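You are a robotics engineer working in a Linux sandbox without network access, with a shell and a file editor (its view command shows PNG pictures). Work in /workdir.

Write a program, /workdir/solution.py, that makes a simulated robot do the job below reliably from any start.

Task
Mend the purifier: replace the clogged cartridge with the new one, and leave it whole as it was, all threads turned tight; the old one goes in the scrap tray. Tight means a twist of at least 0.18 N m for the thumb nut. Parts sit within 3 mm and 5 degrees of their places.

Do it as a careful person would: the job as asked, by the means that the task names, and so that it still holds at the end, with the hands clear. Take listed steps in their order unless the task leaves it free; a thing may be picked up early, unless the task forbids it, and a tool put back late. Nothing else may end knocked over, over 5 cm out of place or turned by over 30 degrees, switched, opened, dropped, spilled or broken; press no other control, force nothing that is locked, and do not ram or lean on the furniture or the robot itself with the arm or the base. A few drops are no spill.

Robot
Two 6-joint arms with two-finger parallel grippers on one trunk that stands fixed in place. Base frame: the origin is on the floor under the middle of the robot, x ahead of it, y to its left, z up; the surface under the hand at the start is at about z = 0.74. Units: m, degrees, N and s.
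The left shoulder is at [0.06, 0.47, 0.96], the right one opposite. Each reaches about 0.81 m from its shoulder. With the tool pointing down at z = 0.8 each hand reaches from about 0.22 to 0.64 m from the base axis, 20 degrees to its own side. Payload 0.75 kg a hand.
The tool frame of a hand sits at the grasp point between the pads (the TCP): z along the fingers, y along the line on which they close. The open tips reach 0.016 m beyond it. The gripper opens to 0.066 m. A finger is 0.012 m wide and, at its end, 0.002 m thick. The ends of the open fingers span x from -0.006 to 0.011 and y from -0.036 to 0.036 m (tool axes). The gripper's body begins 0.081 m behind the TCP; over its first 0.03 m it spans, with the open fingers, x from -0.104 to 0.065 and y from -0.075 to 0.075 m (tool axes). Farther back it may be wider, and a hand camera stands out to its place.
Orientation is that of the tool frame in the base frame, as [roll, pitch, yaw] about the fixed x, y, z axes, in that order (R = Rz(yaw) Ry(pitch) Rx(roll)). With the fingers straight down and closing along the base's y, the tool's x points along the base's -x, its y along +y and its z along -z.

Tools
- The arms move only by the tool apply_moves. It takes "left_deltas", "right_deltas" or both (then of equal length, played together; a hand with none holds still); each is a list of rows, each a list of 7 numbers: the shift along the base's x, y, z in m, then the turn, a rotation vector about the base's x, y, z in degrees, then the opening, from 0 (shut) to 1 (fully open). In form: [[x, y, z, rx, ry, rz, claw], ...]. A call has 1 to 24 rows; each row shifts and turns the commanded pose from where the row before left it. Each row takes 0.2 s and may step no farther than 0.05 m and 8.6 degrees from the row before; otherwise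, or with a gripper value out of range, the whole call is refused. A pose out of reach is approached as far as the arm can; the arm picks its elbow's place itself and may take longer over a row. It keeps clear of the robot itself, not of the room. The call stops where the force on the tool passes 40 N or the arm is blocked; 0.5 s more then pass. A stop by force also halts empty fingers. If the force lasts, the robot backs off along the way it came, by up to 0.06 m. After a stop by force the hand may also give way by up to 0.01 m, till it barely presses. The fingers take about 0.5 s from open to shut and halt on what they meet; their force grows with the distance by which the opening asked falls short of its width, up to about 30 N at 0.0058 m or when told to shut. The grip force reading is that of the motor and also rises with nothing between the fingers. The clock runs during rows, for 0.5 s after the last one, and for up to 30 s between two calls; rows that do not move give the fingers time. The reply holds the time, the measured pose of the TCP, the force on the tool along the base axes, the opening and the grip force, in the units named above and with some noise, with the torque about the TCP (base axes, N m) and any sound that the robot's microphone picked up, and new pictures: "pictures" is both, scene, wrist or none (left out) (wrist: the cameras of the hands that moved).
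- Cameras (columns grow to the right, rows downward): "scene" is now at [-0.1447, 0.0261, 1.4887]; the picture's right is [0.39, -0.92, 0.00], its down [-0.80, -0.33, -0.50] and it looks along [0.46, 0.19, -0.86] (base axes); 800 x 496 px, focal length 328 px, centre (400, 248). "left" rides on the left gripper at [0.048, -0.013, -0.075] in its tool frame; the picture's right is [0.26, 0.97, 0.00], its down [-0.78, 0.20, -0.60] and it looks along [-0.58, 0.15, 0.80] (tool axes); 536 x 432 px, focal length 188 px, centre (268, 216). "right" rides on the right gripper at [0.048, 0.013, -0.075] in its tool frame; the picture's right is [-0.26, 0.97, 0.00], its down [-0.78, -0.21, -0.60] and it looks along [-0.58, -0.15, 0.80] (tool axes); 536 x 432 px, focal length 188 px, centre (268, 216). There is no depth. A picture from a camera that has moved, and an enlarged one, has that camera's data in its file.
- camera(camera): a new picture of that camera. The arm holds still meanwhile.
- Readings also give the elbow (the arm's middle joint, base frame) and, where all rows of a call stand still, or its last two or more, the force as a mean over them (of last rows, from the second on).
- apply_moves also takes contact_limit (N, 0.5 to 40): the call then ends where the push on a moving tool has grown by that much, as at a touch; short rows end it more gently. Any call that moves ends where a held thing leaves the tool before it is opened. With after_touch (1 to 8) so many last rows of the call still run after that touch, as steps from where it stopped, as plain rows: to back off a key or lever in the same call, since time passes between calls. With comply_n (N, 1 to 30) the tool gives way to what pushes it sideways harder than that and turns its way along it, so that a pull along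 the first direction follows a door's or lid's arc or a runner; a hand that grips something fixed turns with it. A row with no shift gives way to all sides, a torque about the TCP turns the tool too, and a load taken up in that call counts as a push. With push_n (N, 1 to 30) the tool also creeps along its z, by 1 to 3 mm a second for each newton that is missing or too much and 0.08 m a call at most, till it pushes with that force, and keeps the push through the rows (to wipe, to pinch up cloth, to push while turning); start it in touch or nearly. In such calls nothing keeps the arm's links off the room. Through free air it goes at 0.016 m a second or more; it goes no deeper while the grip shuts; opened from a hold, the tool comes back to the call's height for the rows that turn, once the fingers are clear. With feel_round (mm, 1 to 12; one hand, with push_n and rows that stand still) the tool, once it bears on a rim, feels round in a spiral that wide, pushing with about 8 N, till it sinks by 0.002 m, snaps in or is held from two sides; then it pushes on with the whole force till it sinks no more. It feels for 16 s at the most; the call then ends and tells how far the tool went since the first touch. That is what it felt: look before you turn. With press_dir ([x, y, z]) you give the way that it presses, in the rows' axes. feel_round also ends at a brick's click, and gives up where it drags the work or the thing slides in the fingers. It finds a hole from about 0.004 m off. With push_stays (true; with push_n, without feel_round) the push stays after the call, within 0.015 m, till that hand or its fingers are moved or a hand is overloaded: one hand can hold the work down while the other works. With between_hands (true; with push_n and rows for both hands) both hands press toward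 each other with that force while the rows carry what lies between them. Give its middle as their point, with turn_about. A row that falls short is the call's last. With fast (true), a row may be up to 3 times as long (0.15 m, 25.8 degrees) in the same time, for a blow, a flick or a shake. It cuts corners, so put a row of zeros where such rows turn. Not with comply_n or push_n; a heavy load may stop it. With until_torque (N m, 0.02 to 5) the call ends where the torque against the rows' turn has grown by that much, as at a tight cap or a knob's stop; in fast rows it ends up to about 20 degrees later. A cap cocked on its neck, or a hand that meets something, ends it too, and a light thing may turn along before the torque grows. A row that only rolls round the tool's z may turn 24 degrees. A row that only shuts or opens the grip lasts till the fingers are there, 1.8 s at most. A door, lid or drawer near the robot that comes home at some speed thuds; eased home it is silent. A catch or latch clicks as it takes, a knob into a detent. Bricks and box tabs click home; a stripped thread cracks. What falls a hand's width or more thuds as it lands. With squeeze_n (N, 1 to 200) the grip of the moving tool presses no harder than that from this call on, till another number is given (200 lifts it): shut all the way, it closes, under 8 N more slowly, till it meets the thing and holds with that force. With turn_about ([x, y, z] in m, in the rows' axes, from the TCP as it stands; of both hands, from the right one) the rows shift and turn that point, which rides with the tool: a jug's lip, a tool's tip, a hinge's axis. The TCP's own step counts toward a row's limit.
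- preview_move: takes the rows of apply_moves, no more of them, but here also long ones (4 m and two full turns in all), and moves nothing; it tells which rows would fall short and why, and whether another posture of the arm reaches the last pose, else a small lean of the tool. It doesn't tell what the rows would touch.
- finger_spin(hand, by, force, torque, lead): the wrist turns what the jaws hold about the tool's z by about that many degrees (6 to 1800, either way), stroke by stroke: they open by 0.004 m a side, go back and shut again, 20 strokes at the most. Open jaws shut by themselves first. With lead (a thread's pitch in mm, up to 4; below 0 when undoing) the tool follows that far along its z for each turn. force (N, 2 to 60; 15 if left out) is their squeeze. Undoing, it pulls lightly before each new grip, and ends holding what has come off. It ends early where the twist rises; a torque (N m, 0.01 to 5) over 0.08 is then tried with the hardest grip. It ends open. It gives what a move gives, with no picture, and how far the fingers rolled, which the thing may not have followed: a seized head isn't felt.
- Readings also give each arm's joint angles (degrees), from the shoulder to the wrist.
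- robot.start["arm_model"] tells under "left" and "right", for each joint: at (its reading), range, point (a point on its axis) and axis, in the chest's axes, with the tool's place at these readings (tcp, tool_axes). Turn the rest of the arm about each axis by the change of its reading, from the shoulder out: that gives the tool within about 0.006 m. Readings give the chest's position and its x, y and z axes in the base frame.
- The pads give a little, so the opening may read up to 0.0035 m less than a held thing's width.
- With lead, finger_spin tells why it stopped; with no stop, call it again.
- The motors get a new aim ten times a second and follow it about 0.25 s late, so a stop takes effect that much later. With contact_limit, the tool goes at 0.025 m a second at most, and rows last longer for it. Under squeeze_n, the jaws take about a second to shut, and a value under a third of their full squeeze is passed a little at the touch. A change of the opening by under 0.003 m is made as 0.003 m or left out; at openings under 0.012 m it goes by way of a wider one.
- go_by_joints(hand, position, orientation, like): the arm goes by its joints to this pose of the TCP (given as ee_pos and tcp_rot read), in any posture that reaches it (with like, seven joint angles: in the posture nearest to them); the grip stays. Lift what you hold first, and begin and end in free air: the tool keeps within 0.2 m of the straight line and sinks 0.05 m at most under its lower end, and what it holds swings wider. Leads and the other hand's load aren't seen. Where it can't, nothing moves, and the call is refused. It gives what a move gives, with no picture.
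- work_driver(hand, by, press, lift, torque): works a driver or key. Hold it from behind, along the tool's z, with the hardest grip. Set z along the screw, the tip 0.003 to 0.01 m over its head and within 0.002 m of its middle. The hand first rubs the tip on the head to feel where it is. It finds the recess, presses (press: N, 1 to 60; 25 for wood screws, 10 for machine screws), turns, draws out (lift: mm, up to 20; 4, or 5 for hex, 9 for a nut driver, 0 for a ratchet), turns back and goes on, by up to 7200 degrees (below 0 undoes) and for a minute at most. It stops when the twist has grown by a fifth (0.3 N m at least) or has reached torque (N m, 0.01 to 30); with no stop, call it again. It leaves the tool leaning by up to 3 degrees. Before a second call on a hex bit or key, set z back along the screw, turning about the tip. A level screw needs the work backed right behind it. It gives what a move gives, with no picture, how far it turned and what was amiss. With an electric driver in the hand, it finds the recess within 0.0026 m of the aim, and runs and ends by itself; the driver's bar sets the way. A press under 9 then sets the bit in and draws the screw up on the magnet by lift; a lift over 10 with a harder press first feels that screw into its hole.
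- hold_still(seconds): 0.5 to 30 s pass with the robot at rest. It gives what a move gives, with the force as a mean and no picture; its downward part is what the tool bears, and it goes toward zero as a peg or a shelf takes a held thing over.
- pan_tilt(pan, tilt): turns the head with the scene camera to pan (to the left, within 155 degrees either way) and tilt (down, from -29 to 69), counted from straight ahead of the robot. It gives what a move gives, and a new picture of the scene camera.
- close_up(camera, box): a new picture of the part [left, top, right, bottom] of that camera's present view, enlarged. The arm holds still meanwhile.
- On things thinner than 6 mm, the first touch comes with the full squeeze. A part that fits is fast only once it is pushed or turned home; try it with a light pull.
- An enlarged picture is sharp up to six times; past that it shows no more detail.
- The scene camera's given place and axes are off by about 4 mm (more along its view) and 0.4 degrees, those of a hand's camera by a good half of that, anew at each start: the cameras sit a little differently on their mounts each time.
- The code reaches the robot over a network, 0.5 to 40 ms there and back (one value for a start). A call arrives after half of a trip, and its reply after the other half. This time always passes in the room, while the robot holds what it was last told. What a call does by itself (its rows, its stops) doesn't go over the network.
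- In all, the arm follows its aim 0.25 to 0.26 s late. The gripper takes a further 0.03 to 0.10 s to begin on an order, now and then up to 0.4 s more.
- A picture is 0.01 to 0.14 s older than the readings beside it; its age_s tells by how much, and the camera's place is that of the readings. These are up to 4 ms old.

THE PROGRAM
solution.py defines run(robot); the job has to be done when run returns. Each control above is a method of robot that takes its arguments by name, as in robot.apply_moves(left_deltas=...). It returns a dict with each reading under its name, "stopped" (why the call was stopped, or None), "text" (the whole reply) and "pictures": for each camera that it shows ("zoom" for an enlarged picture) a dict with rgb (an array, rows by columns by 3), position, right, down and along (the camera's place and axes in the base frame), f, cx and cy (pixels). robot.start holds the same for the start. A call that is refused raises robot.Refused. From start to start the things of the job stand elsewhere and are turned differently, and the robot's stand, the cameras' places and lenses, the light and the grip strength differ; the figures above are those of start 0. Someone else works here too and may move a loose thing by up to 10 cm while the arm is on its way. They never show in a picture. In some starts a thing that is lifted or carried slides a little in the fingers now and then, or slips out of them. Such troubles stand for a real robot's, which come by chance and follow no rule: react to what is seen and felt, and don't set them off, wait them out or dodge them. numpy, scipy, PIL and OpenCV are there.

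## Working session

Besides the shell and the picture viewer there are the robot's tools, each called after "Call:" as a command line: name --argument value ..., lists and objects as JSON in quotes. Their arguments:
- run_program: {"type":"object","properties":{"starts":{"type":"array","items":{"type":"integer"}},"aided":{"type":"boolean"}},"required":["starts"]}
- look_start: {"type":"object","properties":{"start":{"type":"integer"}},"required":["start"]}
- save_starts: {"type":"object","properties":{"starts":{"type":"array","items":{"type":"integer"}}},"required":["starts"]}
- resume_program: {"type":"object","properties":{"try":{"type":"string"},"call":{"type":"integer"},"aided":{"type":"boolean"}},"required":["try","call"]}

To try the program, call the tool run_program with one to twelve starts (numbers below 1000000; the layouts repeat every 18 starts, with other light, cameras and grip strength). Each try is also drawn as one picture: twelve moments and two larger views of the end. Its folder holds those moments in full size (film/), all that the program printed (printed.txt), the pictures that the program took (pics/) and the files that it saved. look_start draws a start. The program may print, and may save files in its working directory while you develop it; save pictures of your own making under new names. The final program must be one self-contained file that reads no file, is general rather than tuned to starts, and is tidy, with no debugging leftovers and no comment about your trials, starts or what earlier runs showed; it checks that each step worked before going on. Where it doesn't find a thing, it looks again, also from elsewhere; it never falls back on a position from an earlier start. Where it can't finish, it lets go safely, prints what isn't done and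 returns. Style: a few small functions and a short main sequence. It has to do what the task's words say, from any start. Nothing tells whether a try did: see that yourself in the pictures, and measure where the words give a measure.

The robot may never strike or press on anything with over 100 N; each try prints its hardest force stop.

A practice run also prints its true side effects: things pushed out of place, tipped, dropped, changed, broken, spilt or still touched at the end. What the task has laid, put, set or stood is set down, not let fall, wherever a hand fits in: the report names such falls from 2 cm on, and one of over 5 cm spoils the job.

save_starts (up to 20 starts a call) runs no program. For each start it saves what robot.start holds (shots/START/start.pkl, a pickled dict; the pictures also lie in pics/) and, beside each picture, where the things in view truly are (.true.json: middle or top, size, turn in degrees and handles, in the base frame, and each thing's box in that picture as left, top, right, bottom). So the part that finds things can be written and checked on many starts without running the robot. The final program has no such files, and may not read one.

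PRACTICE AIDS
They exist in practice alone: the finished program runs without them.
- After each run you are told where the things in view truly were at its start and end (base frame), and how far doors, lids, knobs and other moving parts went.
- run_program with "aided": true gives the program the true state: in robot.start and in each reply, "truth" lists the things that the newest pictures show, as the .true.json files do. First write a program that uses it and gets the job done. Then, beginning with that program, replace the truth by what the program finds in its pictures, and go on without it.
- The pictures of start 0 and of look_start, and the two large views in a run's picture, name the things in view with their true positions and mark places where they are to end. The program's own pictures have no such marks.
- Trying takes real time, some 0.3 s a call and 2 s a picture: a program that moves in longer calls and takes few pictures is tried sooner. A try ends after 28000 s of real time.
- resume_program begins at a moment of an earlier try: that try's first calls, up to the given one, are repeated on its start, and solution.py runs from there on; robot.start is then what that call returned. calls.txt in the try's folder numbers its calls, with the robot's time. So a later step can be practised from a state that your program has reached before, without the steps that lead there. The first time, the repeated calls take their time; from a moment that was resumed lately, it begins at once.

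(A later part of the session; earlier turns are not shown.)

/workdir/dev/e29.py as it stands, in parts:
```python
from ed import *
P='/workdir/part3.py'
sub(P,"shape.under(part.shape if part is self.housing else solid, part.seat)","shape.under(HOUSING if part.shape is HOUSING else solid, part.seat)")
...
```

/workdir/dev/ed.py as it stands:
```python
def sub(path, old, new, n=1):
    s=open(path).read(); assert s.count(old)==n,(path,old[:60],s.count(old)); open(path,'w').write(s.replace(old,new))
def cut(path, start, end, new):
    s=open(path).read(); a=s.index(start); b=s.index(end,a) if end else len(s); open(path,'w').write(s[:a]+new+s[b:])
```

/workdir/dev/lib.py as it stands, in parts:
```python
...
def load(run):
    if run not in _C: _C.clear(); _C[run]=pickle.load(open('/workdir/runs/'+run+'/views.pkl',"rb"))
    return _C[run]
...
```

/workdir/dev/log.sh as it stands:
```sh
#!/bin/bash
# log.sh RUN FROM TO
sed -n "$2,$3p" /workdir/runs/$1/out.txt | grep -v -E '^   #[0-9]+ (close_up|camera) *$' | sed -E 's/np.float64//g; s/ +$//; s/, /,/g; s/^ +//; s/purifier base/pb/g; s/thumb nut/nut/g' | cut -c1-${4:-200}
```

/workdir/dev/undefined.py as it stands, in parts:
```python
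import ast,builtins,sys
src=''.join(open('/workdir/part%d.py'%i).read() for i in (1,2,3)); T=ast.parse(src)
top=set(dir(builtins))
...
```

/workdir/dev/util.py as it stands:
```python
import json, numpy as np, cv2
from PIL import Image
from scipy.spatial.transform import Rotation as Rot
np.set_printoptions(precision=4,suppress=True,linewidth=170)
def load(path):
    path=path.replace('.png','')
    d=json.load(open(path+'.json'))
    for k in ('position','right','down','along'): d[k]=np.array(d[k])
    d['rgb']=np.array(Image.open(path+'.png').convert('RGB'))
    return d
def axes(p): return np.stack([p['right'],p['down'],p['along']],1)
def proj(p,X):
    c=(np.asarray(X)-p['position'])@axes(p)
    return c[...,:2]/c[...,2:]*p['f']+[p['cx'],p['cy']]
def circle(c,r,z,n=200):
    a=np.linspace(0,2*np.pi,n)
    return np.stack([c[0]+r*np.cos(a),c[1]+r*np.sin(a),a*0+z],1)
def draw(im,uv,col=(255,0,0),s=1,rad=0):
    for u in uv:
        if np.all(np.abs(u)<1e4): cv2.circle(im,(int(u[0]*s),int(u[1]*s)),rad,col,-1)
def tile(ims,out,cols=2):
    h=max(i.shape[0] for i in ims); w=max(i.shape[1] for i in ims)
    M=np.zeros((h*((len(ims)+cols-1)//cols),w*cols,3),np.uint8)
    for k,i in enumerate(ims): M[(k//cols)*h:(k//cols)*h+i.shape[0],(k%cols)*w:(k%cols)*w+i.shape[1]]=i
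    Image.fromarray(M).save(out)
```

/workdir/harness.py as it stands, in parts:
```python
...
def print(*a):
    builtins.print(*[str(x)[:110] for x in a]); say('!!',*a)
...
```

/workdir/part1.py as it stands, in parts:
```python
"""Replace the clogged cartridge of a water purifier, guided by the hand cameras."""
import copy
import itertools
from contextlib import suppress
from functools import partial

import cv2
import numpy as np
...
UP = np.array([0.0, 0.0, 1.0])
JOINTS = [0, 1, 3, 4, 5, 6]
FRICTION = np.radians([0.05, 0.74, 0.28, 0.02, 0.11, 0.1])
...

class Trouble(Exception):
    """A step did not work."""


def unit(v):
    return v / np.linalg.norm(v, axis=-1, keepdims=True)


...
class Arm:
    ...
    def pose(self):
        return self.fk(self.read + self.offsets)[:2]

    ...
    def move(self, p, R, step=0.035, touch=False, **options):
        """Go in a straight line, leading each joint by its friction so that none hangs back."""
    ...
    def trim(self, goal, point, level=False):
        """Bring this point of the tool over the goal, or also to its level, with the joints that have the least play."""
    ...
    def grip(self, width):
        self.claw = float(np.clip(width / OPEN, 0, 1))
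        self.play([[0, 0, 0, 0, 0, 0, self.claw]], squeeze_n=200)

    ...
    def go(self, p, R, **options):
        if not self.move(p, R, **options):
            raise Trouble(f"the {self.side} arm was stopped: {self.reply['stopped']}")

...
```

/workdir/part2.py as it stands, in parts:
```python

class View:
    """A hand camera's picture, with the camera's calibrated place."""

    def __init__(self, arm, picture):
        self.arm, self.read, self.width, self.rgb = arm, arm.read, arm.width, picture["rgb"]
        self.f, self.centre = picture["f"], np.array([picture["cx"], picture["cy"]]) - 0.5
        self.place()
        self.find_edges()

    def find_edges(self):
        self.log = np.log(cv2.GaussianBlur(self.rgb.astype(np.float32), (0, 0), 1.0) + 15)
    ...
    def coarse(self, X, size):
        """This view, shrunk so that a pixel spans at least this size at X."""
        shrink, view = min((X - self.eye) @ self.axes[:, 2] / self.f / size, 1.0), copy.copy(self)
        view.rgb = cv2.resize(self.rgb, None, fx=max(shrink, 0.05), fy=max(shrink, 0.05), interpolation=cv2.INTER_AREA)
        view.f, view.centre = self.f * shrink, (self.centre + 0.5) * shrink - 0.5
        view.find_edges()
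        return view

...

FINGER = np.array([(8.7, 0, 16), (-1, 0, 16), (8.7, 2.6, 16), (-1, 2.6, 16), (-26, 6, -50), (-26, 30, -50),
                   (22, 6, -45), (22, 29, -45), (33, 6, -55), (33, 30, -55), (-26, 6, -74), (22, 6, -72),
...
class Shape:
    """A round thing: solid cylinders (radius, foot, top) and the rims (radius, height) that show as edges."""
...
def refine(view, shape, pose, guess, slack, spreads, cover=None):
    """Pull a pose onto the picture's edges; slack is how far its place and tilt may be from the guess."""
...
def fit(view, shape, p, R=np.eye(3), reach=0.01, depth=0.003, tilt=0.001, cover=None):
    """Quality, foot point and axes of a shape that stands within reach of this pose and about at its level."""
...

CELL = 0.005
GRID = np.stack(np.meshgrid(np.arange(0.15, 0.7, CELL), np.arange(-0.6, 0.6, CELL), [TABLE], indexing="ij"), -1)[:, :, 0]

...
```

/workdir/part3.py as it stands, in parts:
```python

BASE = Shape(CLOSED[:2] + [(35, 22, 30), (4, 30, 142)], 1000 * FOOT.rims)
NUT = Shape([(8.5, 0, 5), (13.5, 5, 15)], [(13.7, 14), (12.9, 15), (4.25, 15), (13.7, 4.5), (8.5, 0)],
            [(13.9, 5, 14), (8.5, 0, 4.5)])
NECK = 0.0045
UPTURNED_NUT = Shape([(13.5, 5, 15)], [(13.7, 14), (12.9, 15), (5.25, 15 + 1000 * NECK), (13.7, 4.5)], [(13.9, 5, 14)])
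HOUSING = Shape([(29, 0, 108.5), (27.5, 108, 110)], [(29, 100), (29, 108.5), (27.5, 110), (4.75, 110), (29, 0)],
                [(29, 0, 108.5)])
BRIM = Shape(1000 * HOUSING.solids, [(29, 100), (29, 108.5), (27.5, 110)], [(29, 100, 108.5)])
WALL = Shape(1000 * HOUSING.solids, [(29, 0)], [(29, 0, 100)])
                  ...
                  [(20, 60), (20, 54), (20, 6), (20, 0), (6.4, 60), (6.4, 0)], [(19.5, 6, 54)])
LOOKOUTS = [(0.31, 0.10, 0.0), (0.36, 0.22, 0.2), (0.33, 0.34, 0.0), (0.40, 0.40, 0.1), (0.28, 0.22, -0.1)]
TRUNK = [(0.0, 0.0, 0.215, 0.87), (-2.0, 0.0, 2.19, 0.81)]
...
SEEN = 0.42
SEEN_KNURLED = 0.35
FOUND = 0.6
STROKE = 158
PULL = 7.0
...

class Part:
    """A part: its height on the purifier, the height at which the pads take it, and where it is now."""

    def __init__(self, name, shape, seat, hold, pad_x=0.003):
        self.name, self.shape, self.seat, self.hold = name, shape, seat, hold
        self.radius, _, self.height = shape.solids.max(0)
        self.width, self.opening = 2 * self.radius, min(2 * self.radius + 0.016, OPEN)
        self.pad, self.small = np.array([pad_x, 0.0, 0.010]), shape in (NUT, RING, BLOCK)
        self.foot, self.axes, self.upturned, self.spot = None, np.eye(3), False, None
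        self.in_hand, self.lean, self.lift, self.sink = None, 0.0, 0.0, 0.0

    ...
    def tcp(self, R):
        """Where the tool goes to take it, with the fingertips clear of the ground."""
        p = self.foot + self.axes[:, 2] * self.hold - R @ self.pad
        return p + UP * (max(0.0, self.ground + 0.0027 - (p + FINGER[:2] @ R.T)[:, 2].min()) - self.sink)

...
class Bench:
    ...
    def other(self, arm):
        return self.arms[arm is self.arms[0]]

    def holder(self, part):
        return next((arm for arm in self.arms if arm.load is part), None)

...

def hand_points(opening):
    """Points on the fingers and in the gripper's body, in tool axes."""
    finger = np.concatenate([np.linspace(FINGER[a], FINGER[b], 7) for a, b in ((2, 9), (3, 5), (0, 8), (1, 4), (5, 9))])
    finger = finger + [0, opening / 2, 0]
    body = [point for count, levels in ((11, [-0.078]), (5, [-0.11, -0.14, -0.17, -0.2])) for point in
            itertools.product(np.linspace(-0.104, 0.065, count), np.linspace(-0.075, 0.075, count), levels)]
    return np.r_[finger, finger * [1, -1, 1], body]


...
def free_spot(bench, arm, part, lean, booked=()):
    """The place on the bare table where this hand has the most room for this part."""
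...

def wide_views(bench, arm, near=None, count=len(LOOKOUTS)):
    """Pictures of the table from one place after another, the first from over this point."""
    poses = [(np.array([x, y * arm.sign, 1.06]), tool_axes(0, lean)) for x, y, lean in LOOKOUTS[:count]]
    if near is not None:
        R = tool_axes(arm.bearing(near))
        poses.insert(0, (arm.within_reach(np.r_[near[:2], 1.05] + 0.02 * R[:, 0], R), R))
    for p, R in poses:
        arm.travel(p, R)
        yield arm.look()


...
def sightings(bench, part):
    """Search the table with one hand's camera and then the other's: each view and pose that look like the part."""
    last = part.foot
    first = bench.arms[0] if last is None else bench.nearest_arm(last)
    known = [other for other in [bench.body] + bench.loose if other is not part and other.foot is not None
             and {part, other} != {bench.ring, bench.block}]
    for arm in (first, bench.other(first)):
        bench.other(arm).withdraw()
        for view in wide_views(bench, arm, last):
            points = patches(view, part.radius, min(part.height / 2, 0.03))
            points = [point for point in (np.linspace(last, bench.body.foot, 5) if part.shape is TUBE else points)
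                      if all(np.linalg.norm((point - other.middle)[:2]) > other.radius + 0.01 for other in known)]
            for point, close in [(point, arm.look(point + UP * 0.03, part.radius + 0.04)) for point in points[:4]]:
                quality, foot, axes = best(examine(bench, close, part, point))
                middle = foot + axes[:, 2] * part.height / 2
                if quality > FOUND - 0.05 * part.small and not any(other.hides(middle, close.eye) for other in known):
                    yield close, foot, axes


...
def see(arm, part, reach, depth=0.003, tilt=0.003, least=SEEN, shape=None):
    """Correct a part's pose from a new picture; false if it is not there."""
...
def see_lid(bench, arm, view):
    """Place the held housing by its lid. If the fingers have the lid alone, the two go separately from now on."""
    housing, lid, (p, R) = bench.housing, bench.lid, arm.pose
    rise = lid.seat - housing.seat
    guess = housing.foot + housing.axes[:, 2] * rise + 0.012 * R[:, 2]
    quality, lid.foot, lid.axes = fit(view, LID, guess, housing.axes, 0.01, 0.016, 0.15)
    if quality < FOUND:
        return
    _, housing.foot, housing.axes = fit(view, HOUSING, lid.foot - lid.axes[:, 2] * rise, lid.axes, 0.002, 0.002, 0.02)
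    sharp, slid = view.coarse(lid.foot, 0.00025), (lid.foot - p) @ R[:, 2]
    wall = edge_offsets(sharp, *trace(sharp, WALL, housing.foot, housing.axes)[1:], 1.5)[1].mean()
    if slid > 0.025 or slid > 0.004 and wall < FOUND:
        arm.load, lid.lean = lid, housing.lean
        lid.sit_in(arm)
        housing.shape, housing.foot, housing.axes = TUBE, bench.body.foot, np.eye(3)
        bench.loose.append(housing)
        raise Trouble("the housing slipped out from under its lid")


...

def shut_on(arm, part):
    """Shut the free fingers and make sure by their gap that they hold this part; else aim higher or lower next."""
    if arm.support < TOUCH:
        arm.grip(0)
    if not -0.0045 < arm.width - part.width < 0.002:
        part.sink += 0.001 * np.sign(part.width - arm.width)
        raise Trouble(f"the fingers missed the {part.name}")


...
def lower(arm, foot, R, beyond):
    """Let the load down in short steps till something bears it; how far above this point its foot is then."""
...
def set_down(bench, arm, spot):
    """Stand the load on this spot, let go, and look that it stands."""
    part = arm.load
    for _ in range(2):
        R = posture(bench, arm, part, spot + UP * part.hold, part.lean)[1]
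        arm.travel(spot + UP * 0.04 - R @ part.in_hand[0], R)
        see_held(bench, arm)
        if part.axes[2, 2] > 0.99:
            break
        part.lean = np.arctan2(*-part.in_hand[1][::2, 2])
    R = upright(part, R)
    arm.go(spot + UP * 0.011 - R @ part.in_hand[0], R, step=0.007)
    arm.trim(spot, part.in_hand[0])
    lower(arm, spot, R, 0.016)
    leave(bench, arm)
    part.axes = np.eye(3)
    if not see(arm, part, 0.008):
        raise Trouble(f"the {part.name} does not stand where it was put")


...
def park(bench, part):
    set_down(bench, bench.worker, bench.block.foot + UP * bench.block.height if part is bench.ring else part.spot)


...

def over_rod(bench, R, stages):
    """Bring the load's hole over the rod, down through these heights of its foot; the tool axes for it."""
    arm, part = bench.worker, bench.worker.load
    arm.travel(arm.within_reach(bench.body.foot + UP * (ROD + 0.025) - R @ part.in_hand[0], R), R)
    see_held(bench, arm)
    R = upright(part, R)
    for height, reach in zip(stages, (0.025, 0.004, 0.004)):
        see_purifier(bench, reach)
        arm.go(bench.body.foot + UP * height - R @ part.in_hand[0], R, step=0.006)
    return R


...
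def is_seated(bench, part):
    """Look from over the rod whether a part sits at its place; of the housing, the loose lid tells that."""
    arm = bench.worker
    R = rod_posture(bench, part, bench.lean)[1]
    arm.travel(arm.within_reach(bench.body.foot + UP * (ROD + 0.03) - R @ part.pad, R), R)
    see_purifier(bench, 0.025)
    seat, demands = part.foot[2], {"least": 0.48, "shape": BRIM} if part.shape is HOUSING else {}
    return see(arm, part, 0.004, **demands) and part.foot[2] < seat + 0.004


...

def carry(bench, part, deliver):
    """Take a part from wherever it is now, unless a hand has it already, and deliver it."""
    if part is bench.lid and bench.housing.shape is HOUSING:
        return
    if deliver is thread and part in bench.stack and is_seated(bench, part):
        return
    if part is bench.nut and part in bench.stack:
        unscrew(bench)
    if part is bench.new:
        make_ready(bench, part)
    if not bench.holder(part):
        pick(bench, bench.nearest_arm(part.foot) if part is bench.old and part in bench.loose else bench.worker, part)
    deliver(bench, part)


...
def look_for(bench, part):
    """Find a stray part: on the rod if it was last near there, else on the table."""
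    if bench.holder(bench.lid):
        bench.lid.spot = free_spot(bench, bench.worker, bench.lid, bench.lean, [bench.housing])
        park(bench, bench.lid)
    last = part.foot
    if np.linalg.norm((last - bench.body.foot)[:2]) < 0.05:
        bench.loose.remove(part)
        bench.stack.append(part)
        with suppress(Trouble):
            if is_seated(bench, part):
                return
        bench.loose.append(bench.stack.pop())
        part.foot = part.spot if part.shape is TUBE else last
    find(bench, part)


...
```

```bash
cd /workdir/dev && cat > e30.py <<'EOF'
from ed import *
P='/workdir/part3.py'
sub(P,'''    seat, demands = part.foot[2], {"least": 0.48, "shape": BRIM} if part.shape is HOUSING else {}
    return see(arm, part, 0.004, **demands) and part.foot[2] < seat + 0.004
''','''    seat, shape = part.foot[2], BRIM if part.shape is HOUSING else part.shape
    return see(arm, part, 0.004, least=SEATED, shape=shape) and part.foot[2] < seat + 0.004
''')
sub(P,"SEEN_KNURLED = 0.35\n","SEEN_KNURLED = 0.35\nSEATED = 0.48\n")
sub(P,'''    lower(arm, spot, R, 0.016)
''','''    if lower(arm, spot, R, 0.016) < -0.012:
        raise Trouble(f"nothing bears the {part.name} where it is to stand")
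''')
EOF
python e30.py; cd ..; grep -h "^< lower" runs/027*/out.txt | sed -E 's/^< lower \(([-0-9.]+),.*/\1/' | sort -n | sed -n '1,4p;$p'
cat > dev/exp_lid.py <<'EOF'


_take=take; COUNT=[0,0]
def take(bench,arm,part):
    if part is bench.housing:
        COUNT[0]+=1
        if COUNT[0]==1:
            arm.go(arm.pose[0]+UP*0.024,arm.pose[1],step=0.006); arm.trim(part.tcp(arm.pose[1])+UP*0.024,np.zeros(3),level=True); part.foot=part.foot+UP*0.024
    _take(bench,arm,part)
_un=unscrew
def unscrew(bench):
    _un(bench); arm=bench.worker; COUNT[1]+=1
    if COUNT[1]==1:
        arm.move(arm.pose[0]+UP*0.008,arm.pose[1],touch=True)
        load,arm.load=arm.load,None
        arm.grip(0.045); arm.move(arm.pose[0]+UP*0.02,arm.pose[1]); arm.grip(0); arm.load=load
        raise Trouble('test: nut dropped')
_steps=steps
def steps(bench):
    S=_steps(bench)
    return [s for s in S if not any(w in s[0] for w in ('cartridge','ring','block'))]
EOF
cat part1.py part2.py part3.py harness.py dev/exp_lid.py > solution.py; python dev/undefined.py
```

```text
-18.7
-3.8
-3.6
-3.3
44.5
unused set() lines 1514 long []
```

Call:
run_program --starts '[20,31,32,35]' --aided true

```text
start 20: the program ran to its end; ended at 891 s after 983 calls; force stops 0; side effects: none; picture: runs/030_start20/film.png
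truly, at the start (base frame, m): purifier base middle [0.378, -0.032, 0.811], turned -63.0 degrees; centring ring middle [0.375, -0.025, 0.766], turned -63.0 degrees; centring ring middle [0.375, -0.025, 0.834], turned -63.0 degrees; carbon block middle [0.375, -0.025, 0.849], turned -63.0 degrees; clear housing middle [0.375, -0.025, 0.812], turned -63.0 degrees; housing lid middle [0.375, -0.025, 0.864], turned -63.0 degrees; new cartridge middle [0.476, 0.297, 0.78], turned 63.0 degrees; thumb nut middle [0.375, -0.025, 0.879], turned -63.0 degrees; clogged cartridge middle [0.375, -0.025, 0.8], turned -63.0 degrees; filter scrap top [0.415, -0.267, 0.744], turned -92.0 degrees; parts board middle [0.501, 0.253, 0.752], turned -122.0 degrees; scrap tray middle [0.415, -0.267, 0.755], turned -92.0 degrees; leaflet middle [0.661, -0.204, 0.873], turned -83.0 degrees
truly, at the end (base frame, m): purifier base middle [0.378, -0.032, 0.811], turned -62.0 degrees; centring ring middle [0.374, -0.025, 0.766], turned -62.0 degrees; centring ring middle [0.374, -0.025, 0.834], turned -62.0 degrees; carbon block middle [0.374, -0.025, 0.849], turned -62.0 degrees; clear housing middle [0.374, -0.025, 0.812], turned -62.0 degrees; housing lid middle [0.374, -0.024, 0.864], turned -47.0 degrees; new cartridge middle [0.476, 0.297, 0.78], turned 63.0 degrees; clogged cartridge middle [0.374, -0.025, 0.8], turned -62.0 degrees; filter scrap top [0.415, -0.267, 0.744], turned -92.0 degrees; scrap tray middle [0.415, -0.267, 0.755], turned -92.0 degrees; parts board middle [0.501, 0.253, 0.752], turned -122.0 degrees
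Mishap: test: nut dropped
Mishap: the housing slipped out from under its lid
Mishap: the thumb nut slipped out of the fingers
Mishap: the thumb nut is nowhere to be seen
Mishap: the thumb nut is nowhere to be seen
Mishap: the thumb nut is nowhere to be seen
Mishap: the thumb nut is nowhere to be seen
Mishap: the thumb nut is nowhere to be seen
Mishap: the thumb nut is nowhere to be seen
Not done: start the thumb nut on its thread; turn the thumb nut tight

start 31: the program ran to its end; ended at 515 s after 505 calls; force stops 0; side effects: none; picture: runs/030_start31/film.png
truly, at the start (base frame, m): purifier base middle [0.316, 0.005, 0.811], turned -58.0 degrees; centring ring middle [0.312, 0.011, 0.766], turned -58.0 degrees; centring ring middle [0.312, 0.011, 0.834], turned -58.0 degrees; carbon block middle [0.312, 0.011, 0.849], turned -58.0 degrees; clear housing middle [0.312, 0.011, 0.812], turned -58.0 degrees; housing lid middle [0.312, 0.011, 0.864], turned -58.0 degrees; new cartridge middle [0.393, 0.24, 0.78], turned 104.0 degrees; thumb nut middle [0.312, 0.011, 0.879], turned -58.0 degrees; clogged cartridge middle [0.312, 0.011, 0.8], turned -58.0 degrees; filter scrap top [0.408, -0.315, 0.744], turned -84.0 degrees; parts board middle [0.421, 0.227, 0.752], turned -97.0 degrees; leaflet middle [0.587, -0.181, 0.873], turned -91.0 degrees; scrap tray middle [0.408, -0.315, 0.755], turned -84.0 degrees
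truly, at the end (base frame, m): purifier base middle [0.316, 0.005, 0.811], turned -58.0 degrees; centring ring middle [0.312, 0.011, 0.766], turned -58.0 degrees; centring ring middle [0.312, 0.011, 0.834], turned -58.0 degrees; carbon block middle [0.312, 0.011, 0.849], turned -58.0 degrees; clear housing middle [0.312, 0.011, 0.812], turned -58.0 degrees; housing lid middle [0.312, 0.011, 0.864], turned -58.0 degrees; new cartridge middle [0.393, 0.24, 0.78], turned 104.0 degrees; clogged cartridge middle [0.312, 0.011, 0.8], turned -58.0 degrees; filter scrap top [0.408, -0.315, 0.744], turned -84.0 degrees; scrap tray middle [0.408, -0.315, 0.755], turned -84.0 degrees; parts board middle [0.421, 0.227, 0.752], turned -97.0 degrees; leaflet middle [0.587, -0.181, 0.873], turned -91.0 degrees
Mishap: test: nut dropped
Mishap: the thumb nut slipped out of the fingers
Mishap: no hand fits in where the thumb nut lies
Mishap: no hand fits in where the thumb nut lies
Mishap: the thumb nut is nowhere to be seen
Mishap: the thumb nut is nowhere to be seen
Mishap: no hand fits in where the thumb nut lies
Not done: take the thumb nut off; take the housing off; put the housing on; put the lid on; start the thumb nut on its t

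start 32: the program ran to its end; ended at 696 s after 528 calls; force stops 0; side effects: none; picture: runs/030_start32/film.png
truly, at the start (base frame, m): purifier base middle [0.354, 0.072, 0.811], turned -55.0 degrees; centring ring middle [0.35, 0.078, 0.766], turned -55.0 degrees; centring ring middle [0.35, 0.078, 0.834], turned -55.0 degrees; carbon block middle [0.35, 0.078, 0.849], turned -55.0 degrees; clear housing middle [0.35, 0.078, 0.812], turned -55.0 degrees; housing lid middle [0.35, 0.078, 0.864], turned -55.0 degrees; new cartridge middle [0.502, 0.281, 0.78], turned -128.0 degrees; thumb nut middle [0.35, 0.078, 0.879], turned -55.0 degrees; clogged cartridge middle [0.35, 0.078, 0.8], turned -55.0 degrees; filter scrap top [0.499, -0.31, 0.744], turned -105.0 degrees; scrap tray middle [0.499, -0.31, 0.755], turned -105.0 degrees; parts board middle [0.484, 0.256, 0.752], turned -109.0 degrees; leaflet middle [0.728, -0.16, 0.873], turned -89.0 degrees
truly, at the end (base frame, m): purifier base middle [0.354, 0.073, 0.811], turned -53.0 degrees; centring ring middle [0.349, 0.079, 0.766], turned -54.0 degrees; centring ring middle [0.349, 0.079, 0.834], turned -54.0 degrees; carbon block middle [0.349, 0.079, 0.849], turned -54.0 degrees; clear housing middle [0.349, 0.078, 0.812], turned -53.0 degrees; housing lid middle [0.349, 0.079, 0.864], turned -72.0 degrees; new cartridge middle [0.502, 0.281, 0.78], turned -128.0 degrees; thumb nut middle [0.349, 0.079, 0.879], turned -105.0 degrees; clogged cartridge middle [0.349, 0.079, 0.8], turned -54.0 degrees; filter scrap top [0.499, -0.31, 0.744], turned -105.0 degrees; parts board middle [0.484, 0.256, 0.752], turned -109.0 degrees; scrap tray middle [0.499, -0.31, 0.755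], turned -105.0 degrees
Mishap: test: nut dropped
Mishap: the housing slipped out from under its lid
Mishap: the lid is not where it was

start 35: the program ran to its end; ended at 679 s after 514 calls; force stops 0; side effects: none; picture: runs/030_start35/film.png
truly, at the start (base frame, m): purifier base middle [0.361, 0.06, 0.811], turned -76.0 degrees; centring ring middle [0.359, 0.067, 0.766], turned -76.0 degrees; centring ring middle [0.359, 0.067, 0.834], turned -76.0 degrees; carbon block middle [0.359, 0.067, 0.849], turned -76.0 degrees; clear housing middle [0.359, 0.067, 0.812], turned -76.0 degrees; housing lid middle [0.359, 0.067, 0.864], turned -76.0 degrees; new cartridge middle [0.401, 0.265, 0.78], turned 110.0 degrees; thumb nut middle [0.359, 0.067, 0.879], turned -76.0 degrees; clogged cartridge middle [0.359, 0.067, 0.8], turned -76.0 degrees; filter scrap top [0.397, -0.268, 0.744], turned -112.0 degrees; scrap tray middle [0.397, -0.268, 0.755], turned -112.0 degrees; leaflet middle [0.608, -0.134, 0.873], turned -90.0 degrees; parts board middle [0.408, 0.3, 0.752], turned -90.0 degrees
truly, at the end (base frame, m): purifier base middle [0.362, 0.061, 0.811], turned -74.0 degrees; centring ring middle [0.36, 0.068, 0.766], turned -75.0 degrees; centring ring middle [0.36, 0.068, 0.834], turned -75.0 degrees; carbon block middle [0.36, 0.068, 0.849], turned -75.0 degrees; clear housing middle [0.36, 0.068, 0.812], turned -75.0 degrees; housing lid middle [0.36, 0.068, 0.864], turned -76.0 degrees; new cartridge middle [0.401, 0.265, 0.78], turned 110.0 degrees; thumb nut middle [0.36, 0.069, 0.879], turned -131.0 degrees; clogged cartridge middle [0.36, 0.068, 0.8], turned -75.0 degrees; filter scrap top [0.397, -0.268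, 0.744], turned -112.0 degrees; parts board middle [0.408, 0.3, 0.752], turned -90.0 degrees; scrap tray middle [0.397, -0.268, 0.755], turned -112.0 degrees
Mishap: test: nut dropped
Mishap: the housing slipped out from under its lid
```

```bash
cd /workdir; for s in 20 31; do n=$(grep -n "nut slipped" runs/030_start$s/out.txt | head -1| cut -d: -f1); dev/log.sh 030_start$s $((n-14)) $((n+22)) 220; echo ...; grep -n "^< find\|^!!" runs/030_start$s/out.txt | cut -c1-220; echo; done; cd dev; cat > t6.py <<'EOF'
from lib import *
for run in ('030_start20','030_start31'):
    V=load(run)[0]; last=None
    for v in V:
        T=[(t['centre'],t['tilt']) for t in v['truth'] or [] if t['name']=='thumb nut']
        if T and T!=last: print(run,v['n'],T); last=T
EOF
python t6.py | tail -32
```

```text
#410 t=504.2 r p=[322.9,-389.9,49.3] F=[1.1,0.1,2.9] Mz=-0.04 j4=137.3 j7=-1.3 w=0.043
fit@411 q=0.56 moved=[0.2,-0.4,1.3] at=[320.8,-390.7,-3.2] axis=[-0.1,0.1,1000.0]
#412 t=505.6 r p=[323.0,-390.1,35.1] F=[0.4,0.8,2.2] Mz=-0.03 j4=137.7 j7=-0.4 w=0.043
#413 t=506.7 r p=[322.0,-390.2,23.5] F=[1.2,0.0,1.7] Mz=0.02 j4=137.8 j7=-1.0 w=0.043
#414 t=507.6 r p=[321.1,-390.4,18.9] F=[0.4,-0.1,1.9] Mz=0.03 j4=137.9 j7=-1.2 w=0.043
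#415 t=508.6 r p=[321.8,-390.3,18.9] F=[0.3,-0.4,1.6] Mz=0.0 j4=137.9 j7=-1.2 w=0.043
> take  right nut
#416 t=509.5 r p=[322.9,-389.9,18.8] F=[2.2,0.1,4.8] Mz=0.04 j4=137.9 j7=-1.3 w=0.0269 {'squeeze_n': 200}
< take ([2.4,0.0,22.1],[-6.3,-0.5,-1000.0])
#417 t=511.4 r p=[323.4,-389.8,50.0] F=[-0.1,0.8,-3.2] Mz=0.0 j4=137.7 j7=-1.1 w=0.0269
> start_nut  nut
> over_rod
#418 t=512.8 r p=[322.8,-390.8,187.6] F=[-0.5,-0.6,-3.1] Mz=0.0 j4=128.2 j7=-1.6 w=0.0  stopped in row 6 (right hand): the held thing left the tool; the commanded pose is now the measured one  [('heard','thud')]
!! Mishap: the nut slipped out of the fingers
> back_off  left
> back_off  right
#419 t=513.7 r p=[322.8,-390.9,188.1] F=[0.3,0.4,-0.6] Mz=-0.01 j4=128.1 j7=-1.6 w=0.0    [('heard','thud')]
#420 t=514.6 r p=[322.8,-390.9,188.1] F=[0.2,-0.2,0.5] Mz=-0.04 j4=128.1 j7=-1.6 w=0.0435 {'squeeze_n': 200}   [('heard','thud')]
#421 t=516.8 r p=[321.7,-391.0,237.8] F=[0.0,0.3,-3.0] Mz=-0.01 j4=121.7 j7=-1.2 w=0.0435
> look_for  nut
> find  nut
#422 t=517.5 r p=[321.8,-391.1,238.3] F=[0.4,-0.1,-0.6] Mz=-0.01 j4=121.7 j7=-1.2 w=0.0435 {'position': [0.318091124344679,-0.38724091198740784,0.9834825706909165],'like': [15.8,-14.4,0.0,121.7,2.8,72.9,-1.2],'orientatio
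#423 t=519.2 r p=[299.8,-397.9,314.3] F=[0.0,0.6,-2.5] Mz=-0.02 j4=113.2 j7=-1.1 w=0.0435
fit@425 q=0.37 moved=[-11.9,-2.2,-0.9] at=[593.1,-412.2,5.1] axis=[-0.0,-0.2,1000.0]
fit@426 q=0.26 moved=[-0.9,3.7,-5.4] at=[219.1,18.7,0.6] axis=[0.6,0.2,1000.0]
fit@427 q=0.23 moved=[7.5,-12.7,3.0] at=[667.5,-427.7,9.0] axis=[-0.0,-0.0,1000.0]
fit@428 q=0.41 moved=[22.5,16.9,4.0] at=[617.5,-308.1,10.0] axis=[-0.1,0.1,1000.0]
#429 t=520.3 r p=[299.7,-398.2,315.1] F=[1.1,0.3,-0.1] Mz=0.03 j4=113.1 j7=-1.1 w=0.0435 {'position': [0.2943995715817943,-0.3937723025521507,1.0594832757314734],'like': [15.7,-21.5,0.0,113.2,2.8,88.1,-1.1],'orientation'
#430 t=523.2 r p=[310.4,-100.0,318.5] F=[-3.7,-4.2,-1.5] Mz=0.01 j4=66.7 j7=54.7 w=0.0435
...
24:< find (array([ 0.3731, -0.0172,  0.7382]), array([ 0.0189, -0.0043,  0.9998]), False, [])
157:< find (array([0.4806, 0.2967, 0.7513]), array([-0.0006, -0.0001,  1.    ]), False, [])
296:!! Mishap: test: nut dropped
422:!! Mishap: the housing slipped out from under its lid
635:!! Mishap: the thumb nut slipped out of the fingers
856:!! Mishap: the thumb nut is nowhere to be seen
1104:!! Mishap: the thumb nut is nowhere to be seen
1324:!! Mishap: the thumb nut is nowhere to be seen
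1548:!! Mishap: the thumb nut is nowhere to be seen
1777:!! Mishap: the thumb nut is nowhere to be seen
2009:!! Mishap: the thumb nut is nowhere to be seen
2010:!! Not done: start the thumb nut on its thread; turn the thumb nut tight

< grip_nut ([0.4,0.1,-0.8],7.2,[('pb',[0.316,0.005,0.811],-58.0,0),('nut',[0.312,0.011,0.887],-10.0,0)])
#181 t=241.4 l p=[314.0,7.6,161.7] F=[-0.7,2.8,14.3] Mz=-0.03 j4=61.8 j7=157.1 w=0.0269
> comes_away left
#182 t=242.4 l p=[314.0,7.8,164.2] F=[-0.9,1.2,-1.7] Mz=-0.02 j4=61.3 j7=157.4 w=0.0269
#183 t=243.3 l p=[314.0,7.8,164.4] F=[0.9,-2.1,-2.0] Mz=-0.01 j4=61.3 j7=156.9 w=0.0269
#184 t=244.2 l p=[314.0,7.8,164.6] F=[0.6,-1.3,-2.1] Mz=-0.04 j4=61.3 j7=156.9 w=0.0269
#185 t=245.1 l p=[313.6,8.3,165.0] F=[0.8,-2.6,-1.3] Mz=0.0 j4=61.3 j7=156.9 w=0.0269
#186 t=246.0 l p=[313.2,8.2,165.4] F=[0.3,-1.2,-3.3] Mz=0.0 j4=61.2 j7=156.9 w=0.0269
#187 t=246.9 l p=[313.9,7.4,168.0] F=[0.0,-0.5,-2.3] Mz=0.01 j4=60.8 j7=156.9 w=0.0269
< comes_away True
> set_down  left
#188 t=248.2 l p=[313.5,8.1,183.1] F=[0.0,-1.1,-3.2] Mz=0.04 j4=58.9 j7=156.9 w=0.0269
#189 t=248.9 l p=[313.5,7.9,184.5] F=[-0.6,-1.0,-0.3] Mz=0.02 j4=58.7 j7=156.9 w=0.0269 {'position': [0.31887939934785303,0.01586339182695301,0.933079873620496],'like': [60.3,38.2,0.0,58.9,0.1,85.7,156.9],'orientation': 
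#190 t=251.7 l p=[306.1,89.8,186.2] F=[-1.1,0.4,-0.1] Mz=-0.01 j4=85.6 j7=100.0 w=0.0  stopped in row 9 (left hand): the held thing left the tool; the commanded pose is now the measured one  [('heard','thud,thud')]
!! Mishap: the nut slipped out of the fingers
> back_off  left
#191 t=252.6 l p=[306.1,89.7,186.2] F=[-0.1,1.3,-0.1] Mz=-0.03 j4=85.5 j7=100.0 w=0.0
#192 t=253.5 l p=[306.0,89.5,186.2] F=[1.7,-2.1,0.8] Mz=0.03 j4=85.6 j7=100.0 w=0.0428 {'squeeze_n': 200}
#193 t=255.6 l p=[305.1,89.1,233.2] F=[0.2,0.2,-2.5] Mz=-0.04 j4=79.5 j7=99.9 w=0.0428
> back_off  right
> look_for  nut
> find  nut
#194 t=256.3 l p=[305.6,88.5,233.1] F=[1.3,-2.6,0.8] Mz=0.05 j4=79.5 j7=99.9 w=0.0428 {'position': [0.30831328625832977,0.09768632279490069,0.9814658996489025],'like': [56.2,20.2,0.0,79.5,0.2,83.1,99.9],'orientation': [1
#195 t=260.6 l p=[293.5,106.1,312.2] F=[2.0,-1.6,-0.4] Mz=0.01 j4=73.3 j7=0.8 w=0.0428
fit@197 q=0.26 moved=[-21.3,-14.7,2.6] at=[408.7,250.3,8.6] axis=[-0.1,-0.0,1000.0]
fit@197 q=0.30 moved=[-27.6,-19.4,4.3] at=[394.9,245.6,17.8] axis=[997.9,-65.5,-0.2]
fit@197 q=0.31 moved=[-23.7,-25.5,1.4] at=[399.8,235.8,14.9] axis=[706.1,708.1,0.2]
fit@197 q=0.32 moved=[-23.8,-25.1,-0.0] at=[402.4,233.4,13.5] axis=[537.5,843.3,-0.1]
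fit@197 q=0.28 moved=[3.5,-12.4,3.0] at=[433.5,245.1,16.5] axis=[-184.6,982.8,-0.5]
fit@197 q=0.35 moved=[-19.9,-4.6,1.5] at=[413.9,253.9,15.0] axis=[-672.6,740.0,-0.0]
fit@197 q=0.49 moved=[-26.6,-11.5,1.6] at=[409.9,249.7,15.1] axis=[-721.7,692.2,-0.1]
fit@197 q=0.31 moved=[-26.0,-22.0,-1.9] at=[411.5,243.0,11.6] axis=[-987.4,158.3,-0.2]
...
24:< find (array([0.3136, 0.0244, 0.7359]), array([ 0.0007, -0.0193,  0.9998]), False, [])
124:< find (array([0.3971, 0.2342, 0.7528]), array([-0.0001, -0.001 ,  1.    ]), False, [])
250:!! Mishap: test: nut dropped
296:!! Mishap: the thumb nut slipped out of the fingers
343:< find (array([ 0.4217, -0.06  ,  0.7554]), array([-0.8149, -0.5797, -0.0003]), False, [('thumb nut', [0.1, 0.135, 0.053], -38.0, 0)])
350:!! Mishap: no hand fits in where the thumb nut lies
549:< find (array([ 0.4111, -0.0381,  0.7586]), array([-0.839 , -0.5441,  0.0004]), False, [('thumb nut', [0.1, 0.135, 0.053], -38.0, 0)])
556:!! Mishap: no hand fits in where the thumb nut lies
858:!! Mishap: the thumb nut is nowhere to be seen
1135:!! Mishap: the thumb nut is nowhere to be seen
1343:< find (array([ 0.4114, -0.0371,  0.7603]), array([-0.8404, -0.5419,  0.0002]), False, [('thumb nut', [0.1, 0.135, 0.053], -38.0, 0)])
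1350:!! Mishap: no hand fits in where the thumb nut lies
1351:!! Not done: take the thumb nut off; take the housing off; put the housing on; put the lid on; start the thumb nut on its thread; turn the thumb nut tight

030_start20 6 [([0.375, -0.025, 0.879], 0)]
030_start20 103 [([0.375, -0.025, 0.881], 0)]
030_start20 115 [([0.375, -0.025, 0.882], 0)]
030_start20 125 [([0.375, -0.025, 0.883], 0)]
030_start20 136 [([0.375, -0.025, 0.884], 0)]
030_start20 148 [([0.375, -0.025, 0.885], 0)]
030_start20 161 [([0.375, -0.025, 0.886], 0)]
030_start20 186 [([0.375, -0.025, 0.887], 0)]
030_start20 215 [([0.374, -0.025, 0.887], 0)]
030_start20 237 [([0.315, -0.389, 0.788], 1)]
030_start20 249 [([0.315, -0.389, 0.747], 0)]
030_start20 424 [([-0.128, -0.156, 0.053], 180)]
030_start31 6 [([0.312, 0.011, 0.879], 0)]
030_start31 94 [([0.312, 0.011, 0.881], 0)]
030_start31 105 [([0.312, 0.011, 0.882], 0)]
030_start31 115 [([0.312, 0.011, 0.883], 0)]
030_start31 124 [([0.312, 0.011, 0.884], 0)]
030_start31 135 [([0.312, 0.011, 0.885], 0)]
030_start31 146 [([0.312, 0.011, 0.886], 0)]
030_start31 167 [([0.312, 0.011, 0.887], 0)]
030_start31 196 [([0.1, 0.135, 0.053], 0)]
```

View /workdir/runs/030_start20/film.png

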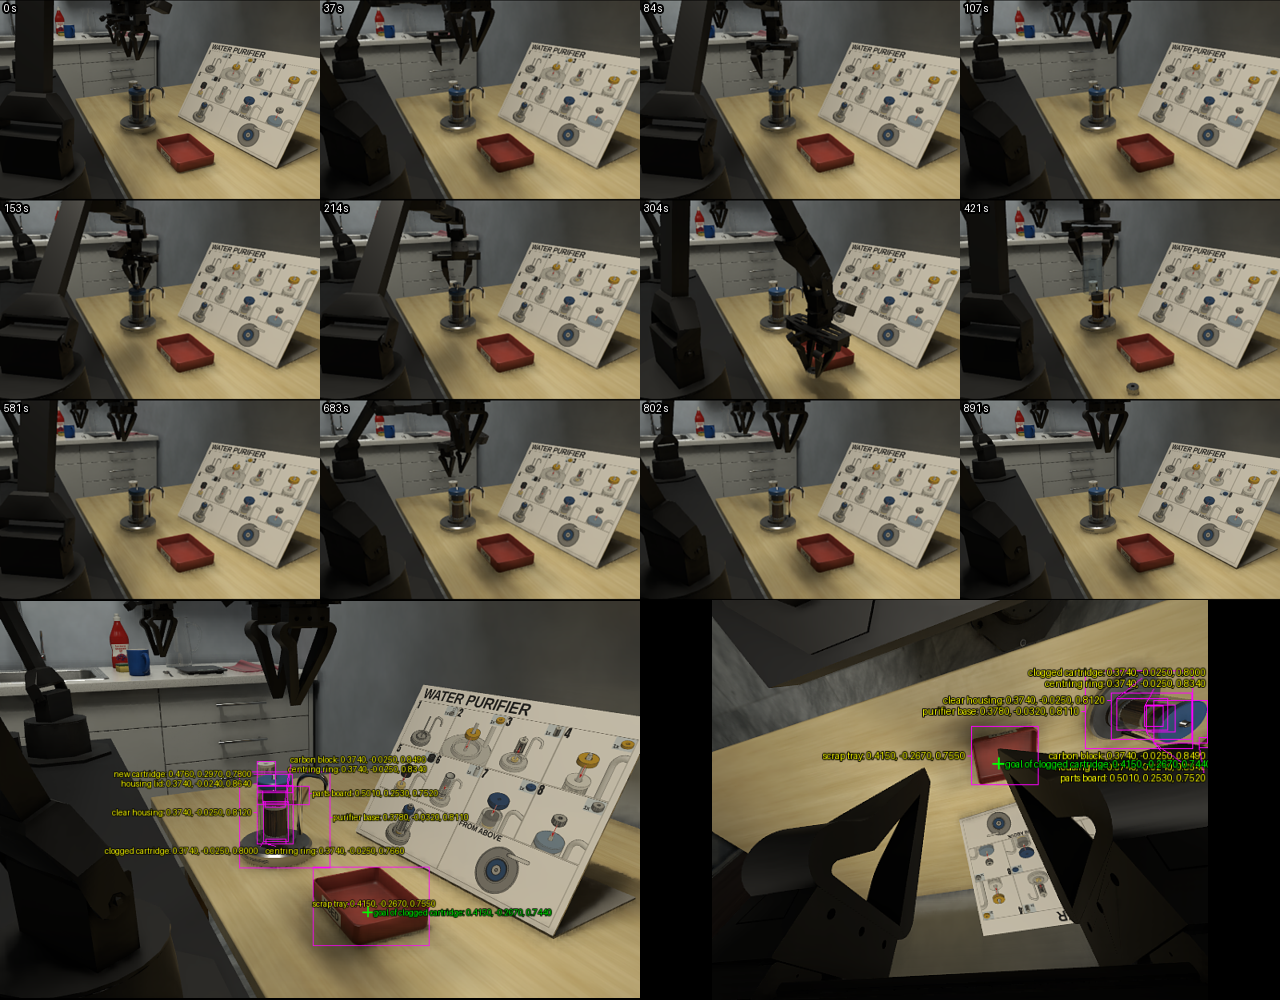

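View /workdir/runs/030_start31/film.png

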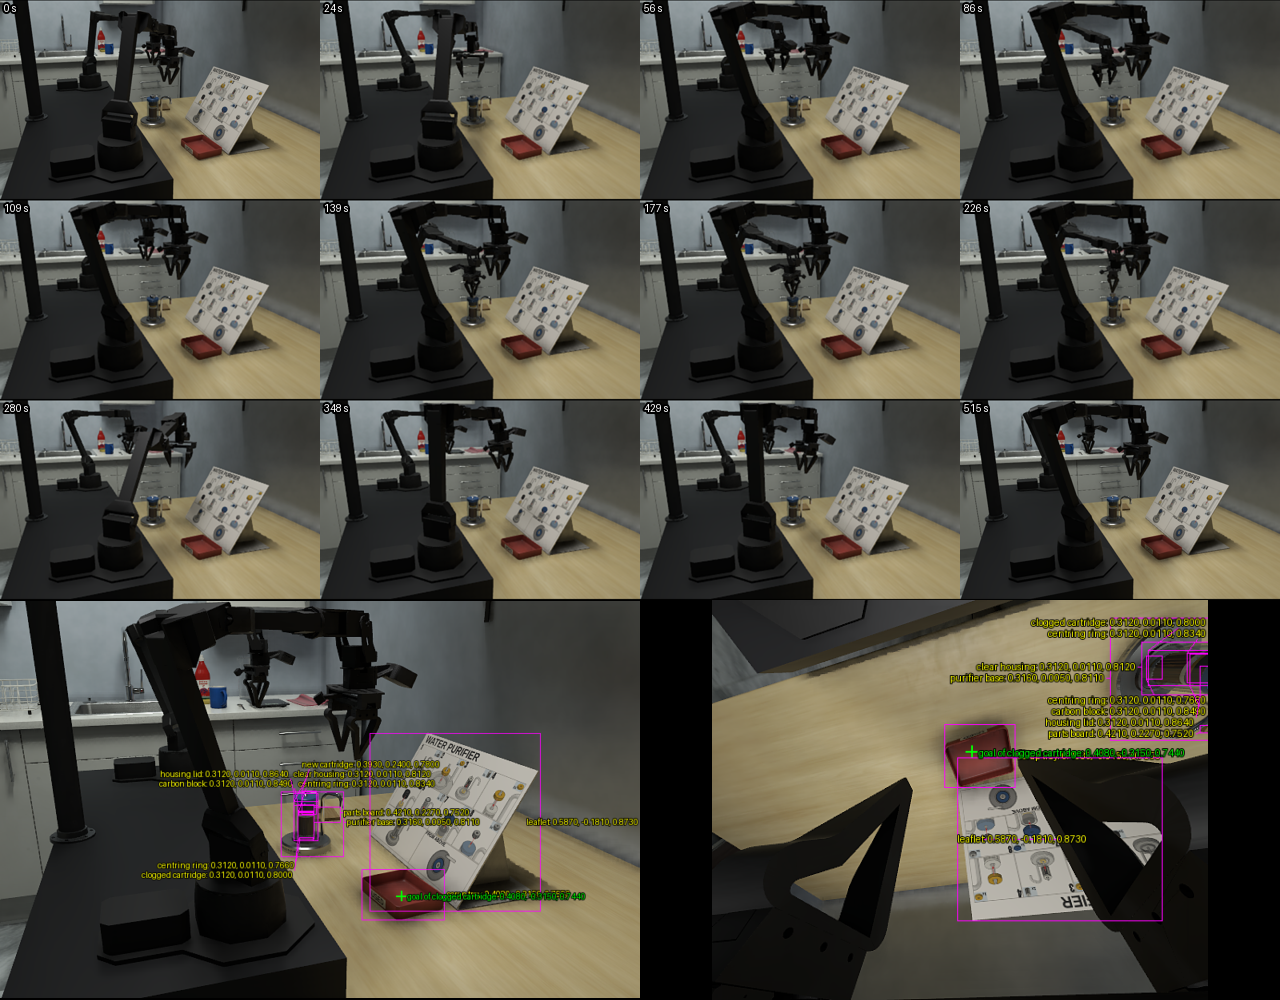

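```bash
cd /workdir/dev && for i in 1 2 3; do cp ../part$i.py part${i}_v12.py; done && cat > e31.py <<'EOF'
from ed import *
A,B,P=('/workdir/part%d.py'%i for i in (1,2,3))
cut(A,'"""Replace the clogged','import copy','''"""Replace the clogged cartridge of a water purifier, guided by the hand cameras.

All parts are round, so each is found by laying its outline on the edges of a picture. Both arms are first calibrated
on the closed purifier. One hand then takes the parts off the rod and puts them back; the other helps with the
cartridges. The job itself is listed in steps(), at the end. Shapes are given in millimetres, all else in metres.
"""
''')
cut(A,'JOINTS = [','\n\nclass Trouble','''JOINTS = [0, 1, 3, 4, 5, 6]  # the six readings that belong to real joints
FRICTION = np.radians([0.05, 0.74, 0.28, 0.02, 0.11, 0.1])  # how far each joint trails its aim
SAG = np.radians([0.0, -1.0, -0.45, 0.0, -0.05, 0.0])  # the lead that each joint needs against its load
TOUCH = 6.0  # upward force on the tool that means contact
OPEN = 0.066  # the gripper's widest gap
TABLE = 0.74
ROD = 0.142  # height of the tip of the purifier's threaded rod
''')
sub(A,'\n\ndef unit(v):','\n\n# ---- Geometry and arm motion ----\n\ndef unit(v):')
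sub(B,'\n\nclass View:','\n\n# ---- Seeing ----\n\nclass View:')
sub(B,'FINGER = np.array(','# The corners of a finger, in tool axes, from its pad outward.\nFINGER = np.array(')
sub(B,'CELL = 0.005\n','# The table as a map of small cells.\nCELL = 0.005\n')
sub(P,'\n\nBASE = Shape(','\n\n# ---- The parts and the bench ----\n\nBASE = Shape(')
cut(P,'LOOKOUTS = [','\n\nclass Part:','''LOOKOUTS = [(0.31, 0.10, 0.0), (0.36, 0.22, 0.2), (0.33, 0.34, 0.0), (0.40, 0.40, 0.1), (0.28, 0.22, -0.1)]  # x, y, lean
TRUNK = [(0.0, 0.0, 0.215, 0.87), (-2.0, 0.0, 2.19, 0.81)]  # the robot's own stand, as obstacles
MEETING = np.array([0.31, 0.0, 1.03])  # where the hands pass things to each other
NUDGES = [0.0007 * np.sqrt(k) * np.array([np.cos(2.4 * k), np.sin(2.4 * k), 0]) for k in range(16)]  # a search spiral
TIPPING = np.radians([-32, 43])  # the hand's lean before and after tipping a part over
SEEN_KNURLED, SEEN, SEATED, FOUND = 0.35, 0.42, 0.48, 0.6  # share of an outline that has to lie on edges
STROKE = 158  # the wrist rolls this many degrees to either side
LEAD = 0.00125 * 2 * STROKE / 360  # how far the nut travels in one stroke
PULL = 7.0  # a pull that only a thread withstands
TIGHT = 0.3  # the 0.18 N m asked for, plus the wrist's friction and a margin
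''')
sub(P,'NECK = 0.0045\n','NECK = 0.0045  # the narrow part under the nut\'s knurl\n')
sub(P,'''HOUSING = Shape([(29, 0, 108.5)''','''# The clear housing is a tube with a loose lid; they are carried as one as long as they stay together.
HOUSING = Shape([(29, 0, 108.5)''')
sub(P,'\n\ndef hand_points(opening):','\n\n# ---- Choosing postures and places ----\n\ndef hand_points(opening):')
sub(P,'\n\ndef wide_views(','\n\n# ---- Finding things ----\n\ndef wide_views(')
sub(P,'\n\ndef shut_on(','\n\n# ---- Taking, passing and putting down ----\n\ndef shut_on(')
sub(P,'\n\ndef over_rod(','\n\n# ---- Work on the rod ----\n\ndef over_rod(')
sub(P,'\n\ndef carry(','\n\n# ---- The job ----\n\ndef carry(')
cut(P,'    _, housing.foot, housing.axes = fit(view, HOUSING','        arm.load, lid.lean','''    pose = fit(view, HOUSING, lid.foot - lid.axes[:, 2] * rise, lid.axes, 0.002, 0.002, 0.02)[1:]
    wall = refine(view.coarse(lid.foot, 0.00025), WALL, pose, pose, np.ones(5), [1.5])[0]
    (housing.foot, housing.axes), slid = pose, (lid.foot - p) @ R[:, 2]
    if slid > 0.025 or slid > 0.004 and wall < FOUND:
''')
sub(P,'''    if np.linalg.norm((last - bench.body.foot)[:2]) < 0.05:
''','''    if np.linalg.norm((last - bench.body.foot)[:2]) < 0.05 and all(other.seat != part.seat for other in bench.stack):
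''')
sub(P,'''    if bench.holder(bench.lid):
        bench.lid.spot = free_spot(bench, bench.worker, bench.lid, bench.lean, [bench.housing])
        park(bench, bench.lid)
''','''    if bench.holder(bench.lid):
        set_down(bench, bench.worker, free_spot(bench, bench.worker, bench.lid, bench.lean, [bench.housing]))
''')
sub(P,'''    """Find a stray part: on the rod if it was last near there, else on the table."""''','''    """Free the hand and find a stray part: on the rod if it was last near there, else on the table."""''')
sub(P,'''    """Search the table with one hand's camera and then the other's: each view and pose that look like the part."""''','''    """Search the table with one hand's camera and then the other's: each view and pose that look like the part.

    The bare tube has no colour to go by, so it is looked for along the way that it was carried.
    """''')
EOF
python e31.py && cd .. && cat part1.py part2.py part3.py > solution.py && python dev/undefined.py && awk 'length>122' solution.py && python -m pyflakes solution.py 2>&1 | head; sed -n 1,35p solution.py; grep -n "truth\|open(\|pickle\|start[0-9]" solution.py
```

```text
unused set() lines 1537 long []
        approach = partial(tip_posture, heading) if in_line and np.linalg.norm(part.middle - spot) < 0.04 else fetch_posture
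python3.13: No module named pyflakes
"""Replace the clogged cartridge of a water purifier, guided by the hand cameras.

All parts are round, so each is found by laying its outline on the edges of a picture. Both arms are first calibrated
on the closed purifier. One hand then takes the parts off the rod and puts them back; the other helps with the
cartridges. The job itself is listed in steps(), at the end. Shapes are given in millimetres, all else in metres.
"""
import copy
import itertools
from contextlib import suppress
from functools import partial

import cv2
import numpy as np
from scipy import ndimage
from scipy.optimize import least_squares
from scipy.spatial import ConvexHull
from scipy.spatial.transform import Rotation

UP = np.array([0.0, 0.0, 1.0])
JOINTS = [0, 1, 3, 4, 5, 6]  # the six readings that belong to real joints
FRICTION = np.radians([0.05, 0.74, 0.28, 0.02, 0.11, 0.1])  # how far each joint trails its aim
SAG = np.radians([0.0, -1.0, -0.45, 0.0, -0.05, 0.0])  # the lead that each joint needs against its load
TOUCH = 6.0  # upward force on the tool that means contact
OPEN = 0.066  # the gripper's widest gap
TABLE = 0.74
ROD = 0.142  # height of the tip of the purifier's threaded rod


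class Trouble(Exception):
    """A step did not work."""


# ---- Geometry and arm motion ----

def unit(v):
```

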